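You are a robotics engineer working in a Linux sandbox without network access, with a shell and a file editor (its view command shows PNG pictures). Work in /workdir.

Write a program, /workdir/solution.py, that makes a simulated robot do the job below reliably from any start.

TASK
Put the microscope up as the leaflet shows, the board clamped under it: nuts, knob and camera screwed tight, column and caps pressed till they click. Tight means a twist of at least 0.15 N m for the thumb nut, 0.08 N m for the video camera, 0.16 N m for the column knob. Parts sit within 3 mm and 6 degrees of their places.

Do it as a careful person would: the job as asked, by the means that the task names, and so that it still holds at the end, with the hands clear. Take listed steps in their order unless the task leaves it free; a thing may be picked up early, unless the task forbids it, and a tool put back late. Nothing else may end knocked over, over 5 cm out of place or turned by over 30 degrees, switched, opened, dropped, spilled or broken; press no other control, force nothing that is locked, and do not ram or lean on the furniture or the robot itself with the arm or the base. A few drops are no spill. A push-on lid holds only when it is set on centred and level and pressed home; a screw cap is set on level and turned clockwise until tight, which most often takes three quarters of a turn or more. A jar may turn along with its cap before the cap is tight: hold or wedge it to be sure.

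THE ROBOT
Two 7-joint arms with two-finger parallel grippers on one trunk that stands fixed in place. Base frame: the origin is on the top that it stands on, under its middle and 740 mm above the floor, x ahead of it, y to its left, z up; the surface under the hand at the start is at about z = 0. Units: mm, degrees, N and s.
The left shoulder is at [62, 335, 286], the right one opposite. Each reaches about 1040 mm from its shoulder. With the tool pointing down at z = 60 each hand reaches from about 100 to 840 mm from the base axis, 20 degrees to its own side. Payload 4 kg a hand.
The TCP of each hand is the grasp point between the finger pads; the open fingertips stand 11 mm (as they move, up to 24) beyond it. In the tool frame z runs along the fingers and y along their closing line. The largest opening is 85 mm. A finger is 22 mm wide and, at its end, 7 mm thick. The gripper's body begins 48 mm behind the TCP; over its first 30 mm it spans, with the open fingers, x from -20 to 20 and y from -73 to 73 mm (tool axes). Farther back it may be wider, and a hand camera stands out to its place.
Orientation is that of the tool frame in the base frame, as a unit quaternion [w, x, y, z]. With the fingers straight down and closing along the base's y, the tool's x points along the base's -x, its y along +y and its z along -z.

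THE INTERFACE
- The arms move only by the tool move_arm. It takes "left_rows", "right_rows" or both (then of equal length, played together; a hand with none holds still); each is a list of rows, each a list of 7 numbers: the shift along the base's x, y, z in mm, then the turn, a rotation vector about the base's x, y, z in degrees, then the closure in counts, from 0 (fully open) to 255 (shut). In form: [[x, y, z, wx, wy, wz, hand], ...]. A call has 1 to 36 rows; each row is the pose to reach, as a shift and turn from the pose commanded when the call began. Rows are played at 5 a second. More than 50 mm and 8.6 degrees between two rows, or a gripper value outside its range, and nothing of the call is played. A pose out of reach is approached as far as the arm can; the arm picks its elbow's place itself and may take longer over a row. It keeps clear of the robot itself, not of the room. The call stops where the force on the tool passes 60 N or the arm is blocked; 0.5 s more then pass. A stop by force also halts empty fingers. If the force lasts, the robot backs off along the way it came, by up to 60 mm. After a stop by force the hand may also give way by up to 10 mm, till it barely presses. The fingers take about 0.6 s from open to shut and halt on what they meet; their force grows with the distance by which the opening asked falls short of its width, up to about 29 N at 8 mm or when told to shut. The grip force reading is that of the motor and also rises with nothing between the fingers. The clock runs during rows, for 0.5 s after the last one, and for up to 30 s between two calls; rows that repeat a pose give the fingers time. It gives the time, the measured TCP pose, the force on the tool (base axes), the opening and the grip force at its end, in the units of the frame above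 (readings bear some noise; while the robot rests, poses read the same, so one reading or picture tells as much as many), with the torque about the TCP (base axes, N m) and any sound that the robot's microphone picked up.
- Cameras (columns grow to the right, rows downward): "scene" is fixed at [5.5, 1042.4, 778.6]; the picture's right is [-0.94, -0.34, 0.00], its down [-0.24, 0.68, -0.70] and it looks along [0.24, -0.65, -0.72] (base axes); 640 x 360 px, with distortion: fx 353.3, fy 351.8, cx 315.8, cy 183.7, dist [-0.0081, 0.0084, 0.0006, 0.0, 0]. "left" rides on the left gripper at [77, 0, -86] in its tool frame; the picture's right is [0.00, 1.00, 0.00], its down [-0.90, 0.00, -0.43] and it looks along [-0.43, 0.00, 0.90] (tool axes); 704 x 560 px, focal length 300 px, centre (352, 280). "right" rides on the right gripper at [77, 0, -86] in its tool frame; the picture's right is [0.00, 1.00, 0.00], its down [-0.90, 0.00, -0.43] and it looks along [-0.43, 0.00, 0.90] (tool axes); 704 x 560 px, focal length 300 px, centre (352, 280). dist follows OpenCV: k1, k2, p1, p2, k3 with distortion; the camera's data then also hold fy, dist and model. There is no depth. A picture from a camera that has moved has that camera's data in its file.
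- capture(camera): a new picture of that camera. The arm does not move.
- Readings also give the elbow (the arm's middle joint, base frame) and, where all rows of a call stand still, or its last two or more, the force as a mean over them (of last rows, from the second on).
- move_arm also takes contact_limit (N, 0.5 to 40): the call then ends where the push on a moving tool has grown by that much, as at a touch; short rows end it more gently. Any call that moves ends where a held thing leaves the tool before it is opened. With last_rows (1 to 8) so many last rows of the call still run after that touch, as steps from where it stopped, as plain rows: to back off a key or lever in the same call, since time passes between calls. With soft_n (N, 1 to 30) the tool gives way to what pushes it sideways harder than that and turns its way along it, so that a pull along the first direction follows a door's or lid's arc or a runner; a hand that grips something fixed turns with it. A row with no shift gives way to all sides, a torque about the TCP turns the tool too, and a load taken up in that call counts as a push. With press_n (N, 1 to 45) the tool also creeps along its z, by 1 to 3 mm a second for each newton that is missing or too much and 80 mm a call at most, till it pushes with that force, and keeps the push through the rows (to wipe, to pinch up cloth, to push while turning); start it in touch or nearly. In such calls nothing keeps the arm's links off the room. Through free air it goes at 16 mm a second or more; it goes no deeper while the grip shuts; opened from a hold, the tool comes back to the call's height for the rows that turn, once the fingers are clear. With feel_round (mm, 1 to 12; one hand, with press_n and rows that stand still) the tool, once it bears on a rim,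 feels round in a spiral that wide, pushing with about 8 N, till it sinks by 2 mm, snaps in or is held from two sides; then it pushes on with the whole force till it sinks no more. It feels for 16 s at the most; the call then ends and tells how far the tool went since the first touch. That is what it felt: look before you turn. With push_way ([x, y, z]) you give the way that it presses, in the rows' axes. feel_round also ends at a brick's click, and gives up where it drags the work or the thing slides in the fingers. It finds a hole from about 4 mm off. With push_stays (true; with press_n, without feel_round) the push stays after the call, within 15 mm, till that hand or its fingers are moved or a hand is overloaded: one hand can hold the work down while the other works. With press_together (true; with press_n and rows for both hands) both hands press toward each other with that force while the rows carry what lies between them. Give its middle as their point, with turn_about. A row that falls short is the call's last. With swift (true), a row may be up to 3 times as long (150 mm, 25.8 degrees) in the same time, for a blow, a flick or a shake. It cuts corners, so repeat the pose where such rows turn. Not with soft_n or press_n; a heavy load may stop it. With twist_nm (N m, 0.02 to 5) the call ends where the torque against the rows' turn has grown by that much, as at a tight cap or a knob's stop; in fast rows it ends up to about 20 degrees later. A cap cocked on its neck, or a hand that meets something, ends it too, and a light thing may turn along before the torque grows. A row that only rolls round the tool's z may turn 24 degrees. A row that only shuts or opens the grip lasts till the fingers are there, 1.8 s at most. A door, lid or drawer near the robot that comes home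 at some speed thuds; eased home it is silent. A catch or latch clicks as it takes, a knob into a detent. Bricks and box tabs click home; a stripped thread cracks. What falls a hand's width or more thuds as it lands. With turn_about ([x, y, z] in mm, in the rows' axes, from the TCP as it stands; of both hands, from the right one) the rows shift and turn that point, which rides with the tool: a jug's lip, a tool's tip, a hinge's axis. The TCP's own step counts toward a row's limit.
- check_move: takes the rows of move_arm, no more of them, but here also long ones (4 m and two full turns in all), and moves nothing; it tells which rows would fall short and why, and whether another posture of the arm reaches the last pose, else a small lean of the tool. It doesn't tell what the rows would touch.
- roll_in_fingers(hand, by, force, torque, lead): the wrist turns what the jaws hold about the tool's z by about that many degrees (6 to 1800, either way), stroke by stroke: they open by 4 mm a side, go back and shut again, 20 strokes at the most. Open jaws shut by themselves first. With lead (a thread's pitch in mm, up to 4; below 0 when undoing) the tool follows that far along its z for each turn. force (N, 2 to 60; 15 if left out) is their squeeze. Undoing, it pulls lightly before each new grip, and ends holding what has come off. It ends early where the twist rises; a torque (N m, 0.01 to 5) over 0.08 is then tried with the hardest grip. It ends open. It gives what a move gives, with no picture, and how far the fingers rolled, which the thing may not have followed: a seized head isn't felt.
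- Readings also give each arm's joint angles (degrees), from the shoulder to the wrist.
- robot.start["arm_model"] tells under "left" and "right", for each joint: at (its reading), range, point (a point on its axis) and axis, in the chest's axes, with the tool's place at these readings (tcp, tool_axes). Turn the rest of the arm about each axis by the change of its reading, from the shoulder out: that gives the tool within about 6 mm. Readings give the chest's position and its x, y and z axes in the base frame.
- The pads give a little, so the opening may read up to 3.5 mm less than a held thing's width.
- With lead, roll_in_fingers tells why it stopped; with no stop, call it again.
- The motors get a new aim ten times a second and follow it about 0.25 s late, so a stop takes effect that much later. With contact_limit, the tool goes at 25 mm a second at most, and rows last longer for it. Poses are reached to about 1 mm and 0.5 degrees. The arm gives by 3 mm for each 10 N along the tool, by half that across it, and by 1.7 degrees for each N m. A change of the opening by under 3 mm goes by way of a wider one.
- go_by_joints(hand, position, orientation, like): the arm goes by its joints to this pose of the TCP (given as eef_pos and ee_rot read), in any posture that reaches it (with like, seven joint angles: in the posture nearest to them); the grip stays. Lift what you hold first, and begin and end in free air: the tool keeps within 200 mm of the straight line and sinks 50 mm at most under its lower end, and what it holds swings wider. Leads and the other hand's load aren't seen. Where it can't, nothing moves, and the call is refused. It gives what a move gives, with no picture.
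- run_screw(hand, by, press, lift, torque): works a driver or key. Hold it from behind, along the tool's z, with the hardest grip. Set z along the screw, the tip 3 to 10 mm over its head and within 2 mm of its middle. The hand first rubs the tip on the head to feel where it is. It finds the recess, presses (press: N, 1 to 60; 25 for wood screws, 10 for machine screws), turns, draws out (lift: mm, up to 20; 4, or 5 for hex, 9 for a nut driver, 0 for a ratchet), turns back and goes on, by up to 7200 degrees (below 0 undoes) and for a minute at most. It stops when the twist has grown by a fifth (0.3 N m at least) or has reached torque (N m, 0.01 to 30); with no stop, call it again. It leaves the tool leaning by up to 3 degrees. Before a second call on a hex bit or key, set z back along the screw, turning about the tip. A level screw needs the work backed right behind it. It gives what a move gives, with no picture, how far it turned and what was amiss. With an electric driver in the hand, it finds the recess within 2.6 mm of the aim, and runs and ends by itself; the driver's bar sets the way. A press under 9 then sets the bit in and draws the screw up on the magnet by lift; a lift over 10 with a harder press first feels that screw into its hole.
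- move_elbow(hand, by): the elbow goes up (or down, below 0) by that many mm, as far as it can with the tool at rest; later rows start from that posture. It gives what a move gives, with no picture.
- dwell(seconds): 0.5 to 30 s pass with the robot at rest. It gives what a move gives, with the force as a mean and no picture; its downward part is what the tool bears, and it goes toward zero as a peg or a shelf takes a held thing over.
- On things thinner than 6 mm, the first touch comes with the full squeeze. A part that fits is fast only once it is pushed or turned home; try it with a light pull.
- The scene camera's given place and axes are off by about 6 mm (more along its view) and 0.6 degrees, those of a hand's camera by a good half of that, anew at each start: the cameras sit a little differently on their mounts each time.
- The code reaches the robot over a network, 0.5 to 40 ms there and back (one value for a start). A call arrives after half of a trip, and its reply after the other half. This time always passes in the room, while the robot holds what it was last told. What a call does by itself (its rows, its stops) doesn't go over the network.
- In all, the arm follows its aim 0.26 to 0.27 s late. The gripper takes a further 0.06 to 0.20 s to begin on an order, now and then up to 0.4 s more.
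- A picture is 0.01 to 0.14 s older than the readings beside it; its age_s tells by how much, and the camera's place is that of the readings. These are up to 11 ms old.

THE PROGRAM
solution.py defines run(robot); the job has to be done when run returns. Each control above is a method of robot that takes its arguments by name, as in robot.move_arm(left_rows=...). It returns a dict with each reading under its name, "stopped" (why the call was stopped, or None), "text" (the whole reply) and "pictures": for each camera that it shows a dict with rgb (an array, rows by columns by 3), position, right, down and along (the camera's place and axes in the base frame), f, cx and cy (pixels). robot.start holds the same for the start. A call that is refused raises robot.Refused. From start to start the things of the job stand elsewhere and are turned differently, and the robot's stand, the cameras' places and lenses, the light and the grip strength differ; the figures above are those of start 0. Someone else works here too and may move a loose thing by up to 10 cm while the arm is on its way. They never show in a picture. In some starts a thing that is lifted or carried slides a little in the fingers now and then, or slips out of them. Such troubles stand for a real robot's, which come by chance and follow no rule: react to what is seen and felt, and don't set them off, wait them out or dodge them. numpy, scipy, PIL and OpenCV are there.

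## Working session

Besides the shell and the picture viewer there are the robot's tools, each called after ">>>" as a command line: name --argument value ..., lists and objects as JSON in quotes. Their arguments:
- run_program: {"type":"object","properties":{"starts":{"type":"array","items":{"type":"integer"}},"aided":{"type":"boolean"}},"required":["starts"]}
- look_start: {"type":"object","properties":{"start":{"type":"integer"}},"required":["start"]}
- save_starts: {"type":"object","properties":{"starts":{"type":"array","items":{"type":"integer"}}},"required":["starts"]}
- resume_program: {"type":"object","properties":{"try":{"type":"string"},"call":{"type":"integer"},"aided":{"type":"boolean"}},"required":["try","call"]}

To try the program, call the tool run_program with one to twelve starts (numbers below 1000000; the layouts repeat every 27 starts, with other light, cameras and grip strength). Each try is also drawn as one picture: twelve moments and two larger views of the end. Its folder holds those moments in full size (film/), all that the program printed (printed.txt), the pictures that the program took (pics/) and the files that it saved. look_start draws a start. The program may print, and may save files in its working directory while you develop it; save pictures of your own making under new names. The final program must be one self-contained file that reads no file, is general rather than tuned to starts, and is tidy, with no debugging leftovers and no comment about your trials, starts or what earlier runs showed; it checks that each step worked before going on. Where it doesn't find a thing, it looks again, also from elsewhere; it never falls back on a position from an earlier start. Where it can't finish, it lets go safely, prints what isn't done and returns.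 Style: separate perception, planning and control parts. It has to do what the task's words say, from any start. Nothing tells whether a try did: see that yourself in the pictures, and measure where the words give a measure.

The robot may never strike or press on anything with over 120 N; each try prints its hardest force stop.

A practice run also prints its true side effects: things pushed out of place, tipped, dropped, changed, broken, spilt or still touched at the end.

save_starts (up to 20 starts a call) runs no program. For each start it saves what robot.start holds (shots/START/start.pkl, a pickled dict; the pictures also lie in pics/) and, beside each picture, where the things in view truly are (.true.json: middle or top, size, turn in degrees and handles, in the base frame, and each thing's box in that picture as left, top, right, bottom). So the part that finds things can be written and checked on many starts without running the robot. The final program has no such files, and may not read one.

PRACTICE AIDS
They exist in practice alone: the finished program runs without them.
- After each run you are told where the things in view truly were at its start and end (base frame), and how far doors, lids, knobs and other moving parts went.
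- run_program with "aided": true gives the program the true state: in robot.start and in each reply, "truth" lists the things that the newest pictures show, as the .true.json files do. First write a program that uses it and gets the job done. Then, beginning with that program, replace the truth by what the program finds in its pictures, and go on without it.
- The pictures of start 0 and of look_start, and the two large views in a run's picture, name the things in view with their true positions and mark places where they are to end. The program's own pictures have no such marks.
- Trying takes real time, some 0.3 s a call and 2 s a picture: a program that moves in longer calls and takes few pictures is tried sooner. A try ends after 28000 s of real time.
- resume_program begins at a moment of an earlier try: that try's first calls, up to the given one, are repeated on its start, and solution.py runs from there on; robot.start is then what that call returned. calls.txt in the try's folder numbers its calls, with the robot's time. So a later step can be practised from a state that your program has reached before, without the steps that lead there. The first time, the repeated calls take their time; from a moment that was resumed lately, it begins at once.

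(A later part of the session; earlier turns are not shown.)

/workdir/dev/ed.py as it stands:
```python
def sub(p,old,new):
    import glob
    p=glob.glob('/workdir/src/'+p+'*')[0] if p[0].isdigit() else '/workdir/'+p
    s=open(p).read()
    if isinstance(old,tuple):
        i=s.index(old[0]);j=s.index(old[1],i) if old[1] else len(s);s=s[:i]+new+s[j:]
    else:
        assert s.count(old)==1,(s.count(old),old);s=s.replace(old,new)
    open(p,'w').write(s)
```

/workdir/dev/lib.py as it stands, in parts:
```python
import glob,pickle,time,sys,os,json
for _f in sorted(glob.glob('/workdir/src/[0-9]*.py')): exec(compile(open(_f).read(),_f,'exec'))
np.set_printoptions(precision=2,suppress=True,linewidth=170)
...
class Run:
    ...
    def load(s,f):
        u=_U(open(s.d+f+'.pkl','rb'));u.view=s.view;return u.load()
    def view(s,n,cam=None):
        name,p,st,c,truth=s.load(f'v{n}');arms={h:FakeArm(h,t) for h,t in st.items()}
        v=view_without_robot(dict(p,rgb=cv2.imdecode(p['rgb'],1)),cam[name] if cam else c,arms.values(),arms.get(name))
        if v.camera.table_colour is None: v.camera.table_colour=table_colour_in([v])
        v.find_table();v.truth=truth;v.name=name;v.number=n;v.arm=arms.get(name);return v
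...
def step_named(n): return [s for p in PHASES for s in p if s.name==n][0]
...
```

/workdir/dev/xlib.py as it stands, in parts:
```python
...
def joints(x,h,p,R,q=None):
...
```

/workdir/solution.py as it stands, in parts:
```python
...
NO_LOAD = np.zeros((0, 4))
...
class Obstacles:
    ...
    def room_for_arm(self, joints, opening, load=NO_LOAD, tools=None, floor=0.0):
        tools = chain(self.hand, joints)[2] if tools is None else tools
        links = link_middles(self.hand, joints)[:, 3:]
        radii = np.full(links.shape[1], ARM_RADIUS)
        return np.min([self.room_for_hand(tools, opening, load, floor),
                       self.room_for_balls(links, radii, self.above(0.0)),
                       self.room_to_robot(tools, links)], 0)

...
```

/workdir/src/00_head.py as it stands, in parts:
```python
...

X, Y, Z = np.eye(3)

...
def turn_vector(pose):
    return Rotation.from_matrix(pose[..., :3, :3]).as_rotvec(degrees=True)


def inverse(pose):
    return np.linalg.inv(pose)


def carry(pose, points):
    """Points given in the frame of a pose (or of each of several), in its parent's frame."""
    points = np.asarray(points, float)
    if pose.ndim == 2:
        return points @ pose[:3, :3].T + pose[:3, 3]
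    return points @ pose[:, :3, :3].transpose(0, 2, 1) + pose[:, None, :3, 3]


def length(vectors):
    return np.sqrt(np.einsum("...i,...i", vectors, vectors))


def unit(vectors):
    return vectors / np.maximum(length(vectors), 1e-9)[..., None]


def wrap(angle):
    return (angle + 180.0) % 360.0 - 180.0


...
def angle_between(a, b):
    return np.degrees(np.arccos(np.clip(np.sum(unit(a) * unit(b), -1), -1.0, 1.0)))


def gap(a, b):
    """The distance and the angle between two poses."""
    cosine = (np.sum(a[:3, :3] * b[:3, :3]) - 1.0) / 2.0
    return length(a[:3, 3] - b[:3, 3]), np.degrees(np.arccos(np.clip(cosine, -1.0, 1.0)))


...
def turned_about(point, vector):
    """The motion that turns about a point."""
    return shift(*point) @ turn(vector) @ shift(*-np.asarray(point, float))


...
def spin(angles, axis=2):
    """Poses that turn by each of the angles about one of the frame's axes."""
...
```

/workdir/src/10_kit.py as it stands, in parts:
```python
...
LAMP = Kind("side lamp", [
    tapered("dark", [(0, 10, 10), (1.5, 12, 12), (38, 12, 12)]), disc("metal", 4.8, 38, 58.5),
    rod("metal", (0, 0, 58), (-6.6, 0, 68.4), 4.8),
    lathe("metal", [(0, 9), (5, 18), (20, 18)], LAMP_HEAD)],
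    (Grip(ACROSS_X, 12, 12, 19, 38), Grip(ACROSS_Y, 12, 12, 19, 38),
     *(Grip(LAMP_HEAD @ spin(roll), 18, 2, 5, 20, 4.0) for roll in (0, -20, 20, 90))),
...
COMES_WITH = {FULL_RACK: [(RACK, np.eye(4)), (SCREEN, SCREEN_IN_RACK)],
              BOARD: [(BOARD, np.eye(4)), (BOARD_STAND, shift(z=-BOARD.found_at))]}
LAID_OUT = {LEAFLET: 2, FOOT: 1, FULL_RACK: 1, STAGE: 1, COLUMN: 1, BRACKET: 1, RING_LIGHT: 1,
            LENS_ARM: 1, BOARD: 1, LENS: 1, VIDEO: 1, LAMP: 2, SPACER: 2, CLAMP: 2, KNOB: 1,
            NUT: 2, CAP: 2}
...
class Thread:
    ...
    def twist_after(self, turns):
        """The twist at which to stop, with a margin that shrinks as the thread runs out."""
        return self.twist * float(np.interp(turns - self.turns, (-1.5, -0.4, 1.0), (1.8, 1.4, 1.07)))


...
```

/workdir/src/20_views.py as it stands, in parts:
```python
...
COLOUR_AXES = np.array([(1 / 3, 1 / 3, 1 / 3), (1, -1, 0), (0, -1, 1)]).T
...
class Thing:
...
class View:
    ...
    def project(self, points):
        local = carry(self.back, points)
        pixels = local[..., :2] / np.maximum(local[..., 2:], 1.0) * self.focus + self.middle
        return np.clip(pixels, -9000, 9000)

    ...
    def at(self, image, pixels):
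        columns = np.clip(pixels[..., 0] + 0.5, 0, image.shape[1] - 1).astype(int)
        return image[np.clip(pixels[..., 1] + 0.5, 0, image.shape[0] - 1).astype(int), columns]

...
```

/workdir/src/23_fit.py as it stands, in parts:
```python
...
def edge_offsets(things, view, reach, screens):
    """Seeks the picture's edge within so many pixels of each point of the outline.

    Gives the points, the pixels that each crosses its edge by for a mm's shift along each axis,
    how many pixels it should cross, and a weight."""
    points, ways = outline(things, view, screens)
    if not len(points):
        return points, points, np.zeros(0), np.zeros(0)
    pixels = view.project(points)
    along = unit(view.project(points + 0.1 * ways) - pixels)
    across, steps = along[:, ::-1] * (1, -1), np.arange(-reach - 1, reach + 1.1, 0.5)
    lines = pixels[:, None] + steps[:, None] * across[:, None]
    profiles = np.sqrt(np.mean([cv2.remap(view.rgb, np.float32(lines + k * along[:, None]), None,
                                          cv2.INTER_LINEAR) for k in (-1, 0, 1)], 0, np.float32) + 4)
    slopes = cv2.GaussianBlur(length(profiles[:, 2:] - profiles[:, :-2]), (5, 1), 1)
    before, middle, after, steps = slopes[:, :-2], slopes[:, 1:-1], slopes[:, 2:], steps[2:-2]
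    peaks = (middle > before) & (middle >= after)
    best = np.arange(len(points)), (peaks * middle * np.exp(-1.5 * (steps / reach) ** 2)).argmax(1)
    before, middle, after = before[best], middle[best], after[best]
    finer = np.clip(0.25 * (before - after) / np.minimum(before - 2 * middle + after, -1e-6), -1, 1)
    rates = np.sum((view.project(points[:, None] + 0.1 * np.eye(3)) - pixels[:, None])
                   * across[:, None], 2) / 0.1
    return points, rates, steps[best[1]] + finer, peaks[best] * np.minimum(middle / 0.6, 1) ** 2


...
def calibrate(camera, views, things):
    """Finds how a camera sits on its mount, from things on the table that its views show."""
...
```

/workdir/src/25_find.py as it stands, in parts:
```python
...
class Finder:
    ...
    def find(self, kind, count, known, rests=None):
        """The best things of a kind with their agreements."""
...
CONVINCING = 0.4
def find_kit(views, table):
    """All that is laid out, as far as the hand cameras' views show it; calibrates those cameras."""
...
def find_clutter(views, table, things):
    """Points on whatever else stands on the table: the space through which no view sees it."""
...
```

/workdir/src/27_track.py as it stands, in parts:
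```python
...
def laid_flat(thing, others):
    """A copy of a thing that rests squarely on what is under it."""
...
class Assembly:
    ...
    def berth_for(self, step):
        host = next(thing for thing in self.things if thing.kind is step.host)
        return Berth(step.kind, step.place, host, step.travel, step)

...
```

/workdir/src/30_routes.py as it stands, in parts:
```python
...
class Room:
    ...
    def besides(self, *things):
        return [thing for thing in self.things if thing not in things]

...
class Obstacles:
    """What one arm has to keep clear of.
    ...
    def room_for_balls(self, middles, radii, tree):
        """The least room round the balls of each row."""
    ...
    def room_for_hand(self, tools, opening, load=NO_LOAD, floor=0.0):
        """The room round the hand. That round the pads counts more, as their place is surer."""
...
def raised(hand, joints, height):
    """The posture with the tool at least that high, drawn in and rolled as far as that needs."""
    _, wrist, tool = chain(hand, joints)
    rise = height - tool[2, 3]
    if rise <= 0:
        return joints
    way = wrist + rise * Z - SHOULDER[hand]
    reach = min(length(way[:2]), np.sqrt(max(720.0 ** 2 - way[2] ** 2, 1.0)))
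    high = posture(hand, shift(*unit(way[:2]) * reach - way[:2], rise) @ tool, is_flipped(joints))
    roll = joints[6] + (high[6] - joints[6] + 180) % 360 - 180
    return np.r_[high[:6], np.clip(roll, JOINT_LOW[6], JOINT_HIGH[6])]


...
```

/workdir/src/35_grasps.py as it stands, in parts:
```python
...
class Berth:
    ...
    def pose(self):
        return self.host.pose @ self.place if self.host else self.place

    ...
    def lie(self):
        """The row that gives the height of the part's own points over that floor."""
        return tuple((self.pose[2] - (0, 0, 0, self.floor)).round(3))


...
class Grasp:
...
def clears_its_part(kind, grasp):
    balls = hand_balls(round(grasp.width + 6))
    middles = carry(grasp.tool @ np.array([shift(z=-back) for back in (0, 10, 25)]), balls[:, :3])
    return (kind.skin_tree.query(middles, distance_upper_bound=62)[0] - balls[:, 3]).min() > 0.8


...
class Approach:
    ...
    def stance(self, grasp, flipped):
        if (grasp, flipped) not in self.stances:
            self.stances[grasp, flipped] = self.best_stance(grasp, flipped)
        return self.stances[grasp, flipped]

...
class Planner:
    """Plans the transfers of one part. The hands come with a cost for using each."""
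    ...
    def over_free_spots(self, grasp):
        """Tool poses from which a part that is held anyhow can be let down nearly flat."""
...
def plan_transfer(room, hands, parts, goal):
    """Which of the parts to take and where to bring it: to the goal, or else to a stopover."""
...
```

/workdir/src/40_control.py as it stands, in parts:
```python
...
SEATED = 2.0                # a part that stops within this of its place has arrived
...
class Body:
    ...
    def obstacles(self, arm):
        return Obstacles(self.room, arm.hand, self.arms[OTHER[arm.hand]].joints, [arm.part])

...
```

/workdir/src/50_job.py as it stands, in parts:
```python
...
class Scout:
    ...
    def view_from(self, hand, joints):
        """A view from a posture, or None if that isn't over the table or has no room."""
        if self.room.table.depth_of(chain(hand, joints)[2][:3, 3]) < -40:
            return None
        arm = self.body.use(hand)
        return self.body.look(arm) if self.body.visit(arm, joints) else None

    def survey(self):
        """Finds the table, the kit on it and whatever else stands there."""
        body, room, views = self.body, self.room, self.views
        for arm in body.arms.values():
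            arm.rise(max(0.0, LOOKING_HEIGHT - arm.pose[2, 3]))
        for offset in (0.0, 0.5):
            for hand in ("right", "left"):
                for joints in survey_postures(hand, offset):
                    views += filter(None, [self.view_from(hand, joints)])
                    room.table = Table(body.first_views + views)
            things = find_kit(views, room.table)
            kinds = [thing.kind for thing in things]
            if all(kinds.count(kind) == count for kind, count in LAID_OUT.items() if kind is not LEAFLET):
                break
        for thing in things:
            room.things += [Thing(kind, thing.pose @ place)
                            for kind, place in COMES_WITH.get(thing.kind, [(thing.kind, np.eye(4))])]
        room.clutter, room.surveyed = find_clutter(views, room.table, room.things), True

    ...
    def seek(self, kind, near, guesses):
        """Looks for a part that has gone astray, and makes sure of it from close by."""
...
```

```bash
cd /workdir; grep -n "def wrap" -B2 -A5 src/00_head.py; awk 'length>100{print substr(FILENAME,5,2)":"FNR": "$0}' src/*.py; cat src/25_find.py | sed -n 150,232p
```

```text
61-
62-
63:def wrap(angle):
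64-    return (angle + 180.0) % 360.0 - 180.0
65-
66-
67-def heading(vector):
68-    return np.degrees(np.arctan2(vector[..., 1], vector[..., 0]))
10:248:         return self.twist * float(np.interp(turns - self.turns, (-1.5, -0.4, 1.0), (1.8, 1.4, 1.07)))
10:287:     [Step("video camera", VIDEO, LENS, shift(z=74.5), 1.5, thread=Thread(3.5, 2.85, 0.08, press=16))],
20:118:         return np.c_[(pixels - self.middle) / self.focus, np.ones(len(pixels))] @ self.pose[:3, :3].T
20:131:         return (np.log(self.at(self.rgb, pixels) + np.float32(12)) - self.table_colour) @ COLOUR_AXES
23:52:                                           cv2.INTER_LINEAR) for k in (-1, 0, 1)], 0, np.float32) + 4)
25:20:         inner = some_of(inner[unhidden(carry(thing.pose, points[inner]), eye, [thing, *screens])], count)
25:69:     rim = np.flatnonzero(((first[:, 2] > 0.05) != (second[:, 2] > 0.05)) & (np.abs(ways[:, 2]) < 0.2))
25:141:         """The poses in which one of the marks on a thing's outline falls on an edge of its colour."""
25:148:             kept = (length(places - view.eye) < 2 * view.eye[2]) & (self.table.depth_of(places) > -30)
25:169:         return [thing for thing in things if not any(overlap(thing, other) for other in known)][:count]
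25:176:             fit([thing], views, ON_TABLE, (30, 15, 6, 3) if kind is LEAFLET else (6, 3), screens=known)
25:203:             landmarks += [thing for thing, mark in finder.find(kind, LAID_OUT[kind], landmarks)[:LAID_OUT[kind]]
25:221:     cells = lattice(*(np.arange(low, high, 8.0) for low, high in zip(table.low + 20, table.high - 10)))
25:230:         cells = cells[~np.any([view.at(mask, view.project(cells)) for view, mask in zip(views, bare)], 0)]
27:27:         Pattern(thing, view.eye, 150, [other for other in (*things, *screens) if other is not thing])
27:99:     """The heights, roughly, of the level faces round a place on which something could come to lie."""
27:114:     flat = Thing(kind, turned_about(thing.centre, unit(np.cross(up, Z)) * angle_between(up, Z)) @ thing.pose)
30:50:                 nearest = tree.query(middles[:, group], distance_upper_bound=radii[group].max() + ROOMY)[0]
30:59:         return np.min([3 * self.room_for_balls(middles[:, pad], radii[pad], self.above(round(floor, 1))) - 1.5,
30:112:         self.obstacles, self.hand, self.opening, self.load = obstacles, obstacles.hand, opening, load
30:126:         places, room = self.survey(np.concatenate([between(a, b, 3.0) for a, b in zip(stops, stops[1:])]))
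30:142:         """Series of postures that might lead from the start to the end, the low and plain ones first."""
30:160:         """The postures of the first roomy way, or else of the least tight; None if there is none."""
30:181:                       or np.abs(end - start).max() > 130 or track[:, 2].min() < track[[0, -1], 2].min() - 30)
30:192:         for above in (height, height + 90, height + 200) for lean in (0, 25, -20) for aside in (0, 25, -25)]))
35:170:         self.obstacles, self.hand, self.berth, self.leeway = obstacles, obstacles.hand, berth, leeway
35:174:         return self.obstacles.room_for_arm(joints, opening, NO_LOAD, tools, self.floor) + self.leeway
35:178:         return np.array([sum(REGRASP for other in self.obstacles.mishaps if max(gap(tool, other)) < 25)
35:213:         costs = tightness(self.obstacles.room_for_hand(tools, grasp.width, floor=self.floor) + self.leeway)
35:255:         hands = [hand for hand in self.hands if within_reach(hand, source) and within_reach(hand, goal)]
35:261:                 stance = cost < budget and clears_its_part(kind, grasp) and end.stance(grasp, flipped)
35:264:                 best = Transfer(self.part, hand, grasp, ends[0].stance(grasp, flipped), source, goal, cost)
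35:275:             onward = first and self.first_of(count - 1, stopover, goal, budget - first.cost - REGRASP)
35:312:             rest = min(rest @ kind.likenesses, key=lambda alike: angle_between(alike[2, :3], lie[2, :3]))
35:336:                 best = planner.first_of(count, planner.source, goal, best.cost if best else np.inf) or best
40:77:         rows = np.c_[targets[:, :3, 3] - self.pose[:3, 3], turn_vector(targets @ inverse(self.pose))]
40:98:             if length((target - self.pose)[:3, 3] * (1, 1, 0.4)) < leeway > gap(self.pose, target)[1]:
45:42:     """Seeks a hole by light taps with a part that would swing if it were rubbed round on the rim."""
50:37:             if all(kinds.count(kind) == count for kind, count in LAID_OUT.items() if kind is not LEAFLET):
50:41:                             for kind, place in COMES_WITH.get(thing.kind, [(thing.kind, np.eye(4))])]
50:49:         hand = max(hands, key=lambda hand: sum(map(len, postures[hand])) / 8 - self.body.tolls()[hand])
50:55:         """Sets of views, each with a place that it shows: first round one, then ever farther off."""
50:60:         left = [k for k in np.argsort(length(places - near)) if self.room.table.depth_of(places[k]) > -40]
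50:65:             yield list(filter(None, [self.view_from(*stops[k]) for k in group])), places[group].mean(0)
50:199:             self.room.things += filter(None, [self.scout.seek(kind, last.centre, [last.pose, *on_its_way])])
50:213:         room = obstacles.room_for_hand(part.pose @ [hold], stance.opening, floor=transfer.source.floor)
50:298:         falls_home = berth.travel / 2 if berth.travel > 20 else np.clip(berth.travel / 2, SEATED, 4.5)
50:306:         """Brings a hand before a fitted part. Gives the plan for gripping it, and its berth's pose."""
            poses[:, :3, 3] = places[kept]
            guesses.append(pattern.sifted(poses @ (shift(*-point) @ resting.pose), view))
            merits.append(pattern.merit(guesses[-1], view))
        poses = np.concatenate(guesses)
        return poses[apart(poses, np.concatenate(merits), resting.kind, 5)]

    def guesses(self, resting):
        """Poses of a thing that rests in one way, with the merit of each in all the views."""
        marks, pattern = anchors(resting, 8), Pattern(resting, resting.centre + 1e5 * Z, 36)
        poses = np.concatenate([self.guesses_in(view, ridge, resting, marks, pattern)
                                for view, ridge in zip(self.views, self.ridges)])
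        matches = np.array([pattern.match(poses, view) for view in self.views])
        return poses, np.array([better_half(marks[shares > 0.5]) for marks, shares in matches.T])

    def candidates(self, kind, count, known, rests):
        """Roughly placed things of a kind where none of the known ones is, the likeliest first."""
        found = [self.guesses(Thing(kind, rest)) for rest in rests]
        poses, merits = (np.concatenate(part) for part in zip(*found))
        things = [Thing(kind, pose) for pose in poses[apart(poses, merits, kind, 3 * count)]]
        return [thing for thing in things if not any(overlap(thing, other) for other in known)][:count]

    def find(self, kind, count, known, rests=None):
        """The best things of a kind with their agreements."""
        marks, chosen = {}, []
        for thing in self.candidates(kind, 4 * count, known, rests or kind.usual_rests):
            views = best_views(thing, self.views, 7)
            fit([thing], views, ON_TABLE, (30, 15, 6, 3) if kind is LEAFLET else (6, 3), screens=known)
            if kind.found_lying:
                fit([thing], views, LEANING, (3, 2), screens=known)
            marks[thing] = agreement(thing, views, known) or 0.0
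        for thing in sorted(marks, key=marks.get, reverse=True):
            if not any(overlap(thing, other) for other in known + chosen):
                chosen.append(thing)
        return [(thing, marks[thing]) for thing in chosen]


def best_views(thing, views, count):
    """The nearest views that show most of a thing."""
    points = thing.points[::7]
    showing = [view for view in views if view.shows(points).mean() > 0.4]
    return sorted(showing or views, key=lambda view: length(view.eye - thing.centre))[:count]


CONVINCING = 0.4


def find_kit(views, table):
    """All that is laid out, as far as the hand cameras' views show it; calibrates those cameras."""
    sets = {camera: [view for view in views if view.camera is camera]
            for camera in dict.fromkeys(view.camera for view in views)}
    for camera, own in sets.items():
        finder, landmarks = Finder(own, table), []
        for kind in (FOOT, STAGE, BRACKET, LENS_ARM, BOARD, VIDEO, SPACER, NUT):
            landmarks += [thing for thing, mark in finder.find(kind, LAID_OUT[kind], landmarks)[:LAID_OUT[kind]]
                          if mark > 0.6 * CONVINCING]
        calibrate(camera, own, landmarks)
    finder, things = Finder([view for view in views if view.camera.calibrated] or views, table), []
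    for kind, count in LAID_OUT.items():
        found = finder.find(kind, count, things)
        for thing in [thing for thing, mark in found[:count] if mark > CONVINCING]:
            things.append(thing)
            if kind is not FULL_RACK:
                finder.pass_over(thing)
    for camera, own in sets.items():
        calibrate(camera, own, [thing for thing in things
                                if thing.kind is not LEAFLET and not thing.kind.found_lying])
    return things


def find_clutter(views, table, things):
    """Points on whatever else stands on the table: the space through which no view sees it."""
    cells = lattice(*(np.arange(low, high, 8.0) for low, high in zip(table.low + 20, table.high - 10)))
    cells = cells @ table.axes.T
    known = np.concatenate([thing.points for thing in things])
    cells = cells[cKDTree(known[known[:, 2] < 110, :2]).query(cells[:, :2])[0] > 22]
    cells = cells[np.sum([view.shows(cells) for view in views], 0) > 1]
    bare = [cv2.dilate(view.table.view(np.uint8), np.ones((9, 9))) & view.free for view in views]
    layers = []
    for height in np.arange(14, 280, 10.0):
        cells[:, 2] = height
        cells = cells[~np.any([view.at(mask, view.project(cells)) for view, mask in zip(views, bare)], 0)]
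        layers.append(cells.copy())
    return np.concatenate(layers)
```

```bash
cd /workdir; cp -r src /tmp/src_prewrap; cat > /tmp/w.py <<'E'
import glob,ast
B={'10':{287:'thread='},'23':{},'25':{20:'count)',69:'& (np.abs',148:'& (self.table',169:'if not any',176:'screens=',221:'for low'},
'27':{27:'[other for'},'30':{50:'distance_upper',126:'for a, b',181:'or track[:, 2]',192:'for lean'},
'35':{178:'if max(gap',213:'+ self.leeway',255:'if within_reach',264:'source, goal, cost',275:'budget - first',312:'key=',336:'best.cost if best else'},
'40':{77:'turn_vector('},'50':{37:'if kind is not',49:'key=',60:'if self.room.table',213:'floor='}}
before=ast.dump(ast.parse(''.join(open(f).read() for f in sorted(glob.glob('src/[0-9]*.py')))))
for k,d in B.items():
    f=glob.glob(f'src/{k}*')[0];L=open(f).read().split('\n')
    for n,s in d.items():
        l=L[n-1];i=l.rindex(s) if s!='if within_reach' else l.index(s);st=[]
        for j,c in enumerate(l[:i]):
            if c in '([{': st.append(j)
            elif c in ')]}' and st: st.pop()
        ind=st[-1]+1 if st else len(l)-len(l.lstrip())
        if not st and ' = ' in l[:i]:
            a=l.index(' = ')+3;l=l[:a]+'('+l[a:]+')';i+=1;ind=a+1
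        L[n-1]=l[:i].rstrip()+'\n'+' '*ind+l[i:]
    open(f,'w').write('\n'.join(L))
assert before==ast.dump(ast.parse(''.join(open(f).read() for f in sorted(glob.glob('src/[0-9]*.py')))))
exec(open('/workdir/dev/ed.py').read())
sub('00','X, Y, Z = np.eye(3)','X, _, Z = np.eye(3)')
sub('30','(high[6] - joints[6] + 180) % 360 - 180','wrap(high[6] - joints[6])')
sub('10','return self.twist * float(np.interp(turns - self.turns, (-1.5, -0.4, 1.0), (1.8, 1.4, 1.07)))','margin = np.interp(turns - self.turns, (-1.5, -0.4, 1.0), (1.8, 1.4, 1.07))\n        return self.twist * float(margin)')
sub('20','return np.c_[(pixels - self.middle) / self.focus, np.ones(len(pixels))] @ self.pose[:3, :3].T','own = np.c_[(pixels - self.middle) / self.focus, np.ones(len(pixels))]\n        return own @ self.pose[:3, :3].T')
sub('20','return (np.log(self.at(self.rgb, pixels) + np.float32(12)) - self.table_colour) @ COLOUR_AXES','logs = np.log(self.at(self.rgb, pixels) + np.float32(12))\n        return (logs - self.table_colour) @ COLOUR_AXES')
sub('23',('    profiles = np.sqrt','    slopes ='),'''    samples = [cv2.remap(view.rgb, np.float32(lines + k * along[:, None]), None, cv2.INTER_LINEAR)
               for k in (-1, 0, 1)]
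    profiles = np.sqrt(np.mean(samples, 0, np.float32) + 4)
''')
sub('25',"The poses in which one of the marks on a thing's outline falls","The poses in which a mark on a thing's outline falls")
sub('25',('            landmarks += [thing','        calibrate(camera, own, landmarks)'),'''            found = finder.find(kind, LAID_OUT[kind], landmarks)[:LAID_OUT[kind]]
            landmarks += [thing for thing, mark in found if mark > 0.6 * CONVINCING]
''')
sub('25',('        cells = cells[~np.any','        layers.append'),'''        seen_through = [view.at(mask, view.project(cells)) for view, mask in zip(views, bare)]
        cells = cells[~np.any(seen_through, 0)]
''')
sub('27','The heights, roughly, of the level faces round a place on which something could come to lie.','The rough heights of the level faces round a place on which something could lie.')
sub('27','    flat = Thing(kind, turned_about(thing.centre, unit(np.cross(up, Z)) * angle_between(up, Z)) @ thing.pose)','''    righting = unit(np.cross(up, Z)) * angle_between(up, Z)
    flat = Thing(kind, turned_about(thing.centre, righting) @ thing.pose)''')
sub('30','''        return np.min([3 * self.room_for_balls(middles[:, pad], radii[pad], self.above(round(floor, 1))) - 1.5,''','''        round_pads = self.room_for_balls(middles[:, pad], radii[pad], self.above(round(floor, 1)))
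        return np.min([3 * round_pads - 1.5,''')
sub('30','self.obstacles, self.hand, self.opening, self.load = obstacles, obstacles.hand, opening, load\n        self.start, self.end = start, end','self.obstacles, self.hand = obstacles, obstacles.hand\n        self.start, self.end, self.opening, self.load = start, end, opening, load')
sub('30','Series of postures that might lead from the start to the end, the low and plain ones first.','Series of postures that might lead from start to end, the low and plain ones first.')
sub('30','The postures of the first roomy way, or else of the least tight; None if there is none.','The postures of the first roomy way, or else of the least tight, if there is any.')
sub('35','self.obstacles, self.hand, self.berth, self.leeway = obstacles, obstacles.hand, berth, leeway\n        self.floor, self.stances = berth.floor, {}','self.obstacles, self.hand, self.leeway = obstacles, obstacles.hand, leeway\n        self.berth, self.floor, self.stances = berth, berth.floor, {}')
sub('35','stance = cost < budget and clears_its_part(kind, grasp) and end.stance(grasp, flipped)','stance = (cost < budget and clears_its_part(kind, grasp)\n                          and end.stance(grasp, flipped))')
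sub('40','            if length((target - self.pose)[:3, 3] * (1, 1, 0.4)) < leeway > gap(self.pose, target)[1]:','''            distance = length((target - self.pose)[:3, 3] * (1, 1, 0.4))
            if max(distance, gap(self.pose, target)[1]) < leeway:''')
sub('45','Seeks a hole by light taps with a part that would swing if it were rubbed round on the rim.','Seeks a hole by light taps with a part that would swing if it were rubbed on the rim.')
sub('50','''            room.things += [Thing(kind, thing.pose @ place)
                            for kind, place in COMES_WITH.get(thing.kind, [(thing.kind, np.eye(4))])]''','''            pieces = COMES_WITH.get(thing.kind, [(thing.kind, np.eye(4))])
            room.things += [Thing(kind, thing.pose @ place) for kind, place in pieces]''')
sub('50','Sets of views, each with a place that it shows: first round one, then ever farther off.','Sets of views, each with a place that it shows: first round one, then farther off.')
sub('50','            yield list(filter(None, [self.view_from(*stops[k]) for k in group])), places[group].mean(0)','''            views = [self.view_from(*stops[k]) for k in group]
            yield list(filter(None, views)), places[group].mean(0)''')
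sub('50','            self.room.things += filter(None, [self.scout.seek(kind, last.centre, [last.pose, *on_its_way])])','''            found = self.scout.seek(kind, last.centre, [last.pose, *on_its_way])
            self.room.things += [found] if found else []''')
sub('50','falls_home = berth.travel / 2 if berth.travel > 20 else np.clip(berth.travel / 2, SEATED, 4.5)','falls_home = np.clip(berth.travel / 2, SEATED, np.inf if berth.travel > 20 else 4.5)')
sub('50',"Brings a hand before a fitted part. Gives the plan for gripping it, and its berth's pose.","Brings a hand before a fitted part. Gives the plan to grip it, and its berth's pose.")
E
python /tmp/w.py;  awk 'length>100{print substr(FILENAME,5,2)":"FNR": "$0}' src/*.py; cat /tmp/p_a.txt | tail -6; cat > /tmp/a.py <<'E'
exec(open('/workdir/dev/lib.py').read())
R=Run('037_start416');room,A,done,*_=R.load('state1128')
part=[t for t in room.besides(*A.things) if t.kind is LAMP][0]
tr=plan_transfer(room,{'left':.5,'right':0},[part],A.berth_for(step_named('right side lamp')))
print(Obstacles(room,'right',without=[part]).room_for_hand(part.pose @ [tr.grasp.tool], 28, floor=tr.source.floor))
g=Grasp(tr.grasp.tool@spin(40,1),12)
for t in Planner(room,{},part).over_free_spots(g)[:2]: print(t,carry(t@inverse(g.tool),LAMP.centre))
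V=[R.view(n) for n in range(4,30)];T=find_kit(V,room.table);print(len(T),len(find_clutter(V,room.table,room.things)))
print(laid_flat(part,room.besides(part)).centre,Thread(6,6,.15).twist_after(5))
E
python /tmp/a.py
```

```text
35:174:         return self.obstacles.room_for_arm(joints, opening, NO_LOAD, tools, self.floor) + self.leeway
24 111s L37hv | L20v | L13v | L26hv | L12v
3 77s L24v | L12v | L19v | L15v
9 76s board clamp VIA  r 14.8=4.3+4.7+0.1 w33 tilt -7/-7 1.2s | L25v | L12v | L16v | L12
19 78s L24v | L12v | L18v | L14v
21 81s stage plate l 13.4=6.2+7.3+0.0 w54 tilt -15/-15 5.0s | L24v | L19v | L15v | L11
1 24s L15v | L15v | L11
[14.64]
[[  0.03  -1.    -0.02 269.39]
 [ -0.95  -0.02  -0.3  140.97]
 [  0.3    0.02  -0.95 104.12]
 [  0.     0.     0.     1.  ]] [260.   140.    84.02]
[[  0.84  -0.48   0.25 263.85]
 [ -0.45  -0.88  -0.16 148.62]
 [  0.3    0.02  -0.95 104.12]
 [  0.     0.     0.     1.  ]] [260.   140.    84.02]
11 7345
[ 405.71 -136.53    7.83] 0.2427272727272727
```

```bash
cd /workdir; python - <<'E'
exec(open('/workdir/dev/ed.py').read())
sub('35','        return self.obstacles.room_for_arm(joints, opening, NO_LOAD, tools, self.floor) + self.leeway','        room = self.obstacles.room_for_arm(joints, opening, NO_LOAD, tools, self.floor)\n        return room + self.leeway')
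E
TMAX=3600 ./mk; tail -3 solution.py | cut -c1-100; grep -n "^RESUME" solution.py; rm -rf /tmp/src_39; cp -r src /tmp/src_39
```

```text
    except SystemExit: pass
    except Exception: traceback.print_exc(file=sys.stdout)
    print('END t %.0f cpu %.0f mb %d'%(R.t,time.process_time(),__import__('resource').getrusage(0).r
2853:RESUME='';STOP_AT='';DROP=0;TMAX=3600
```

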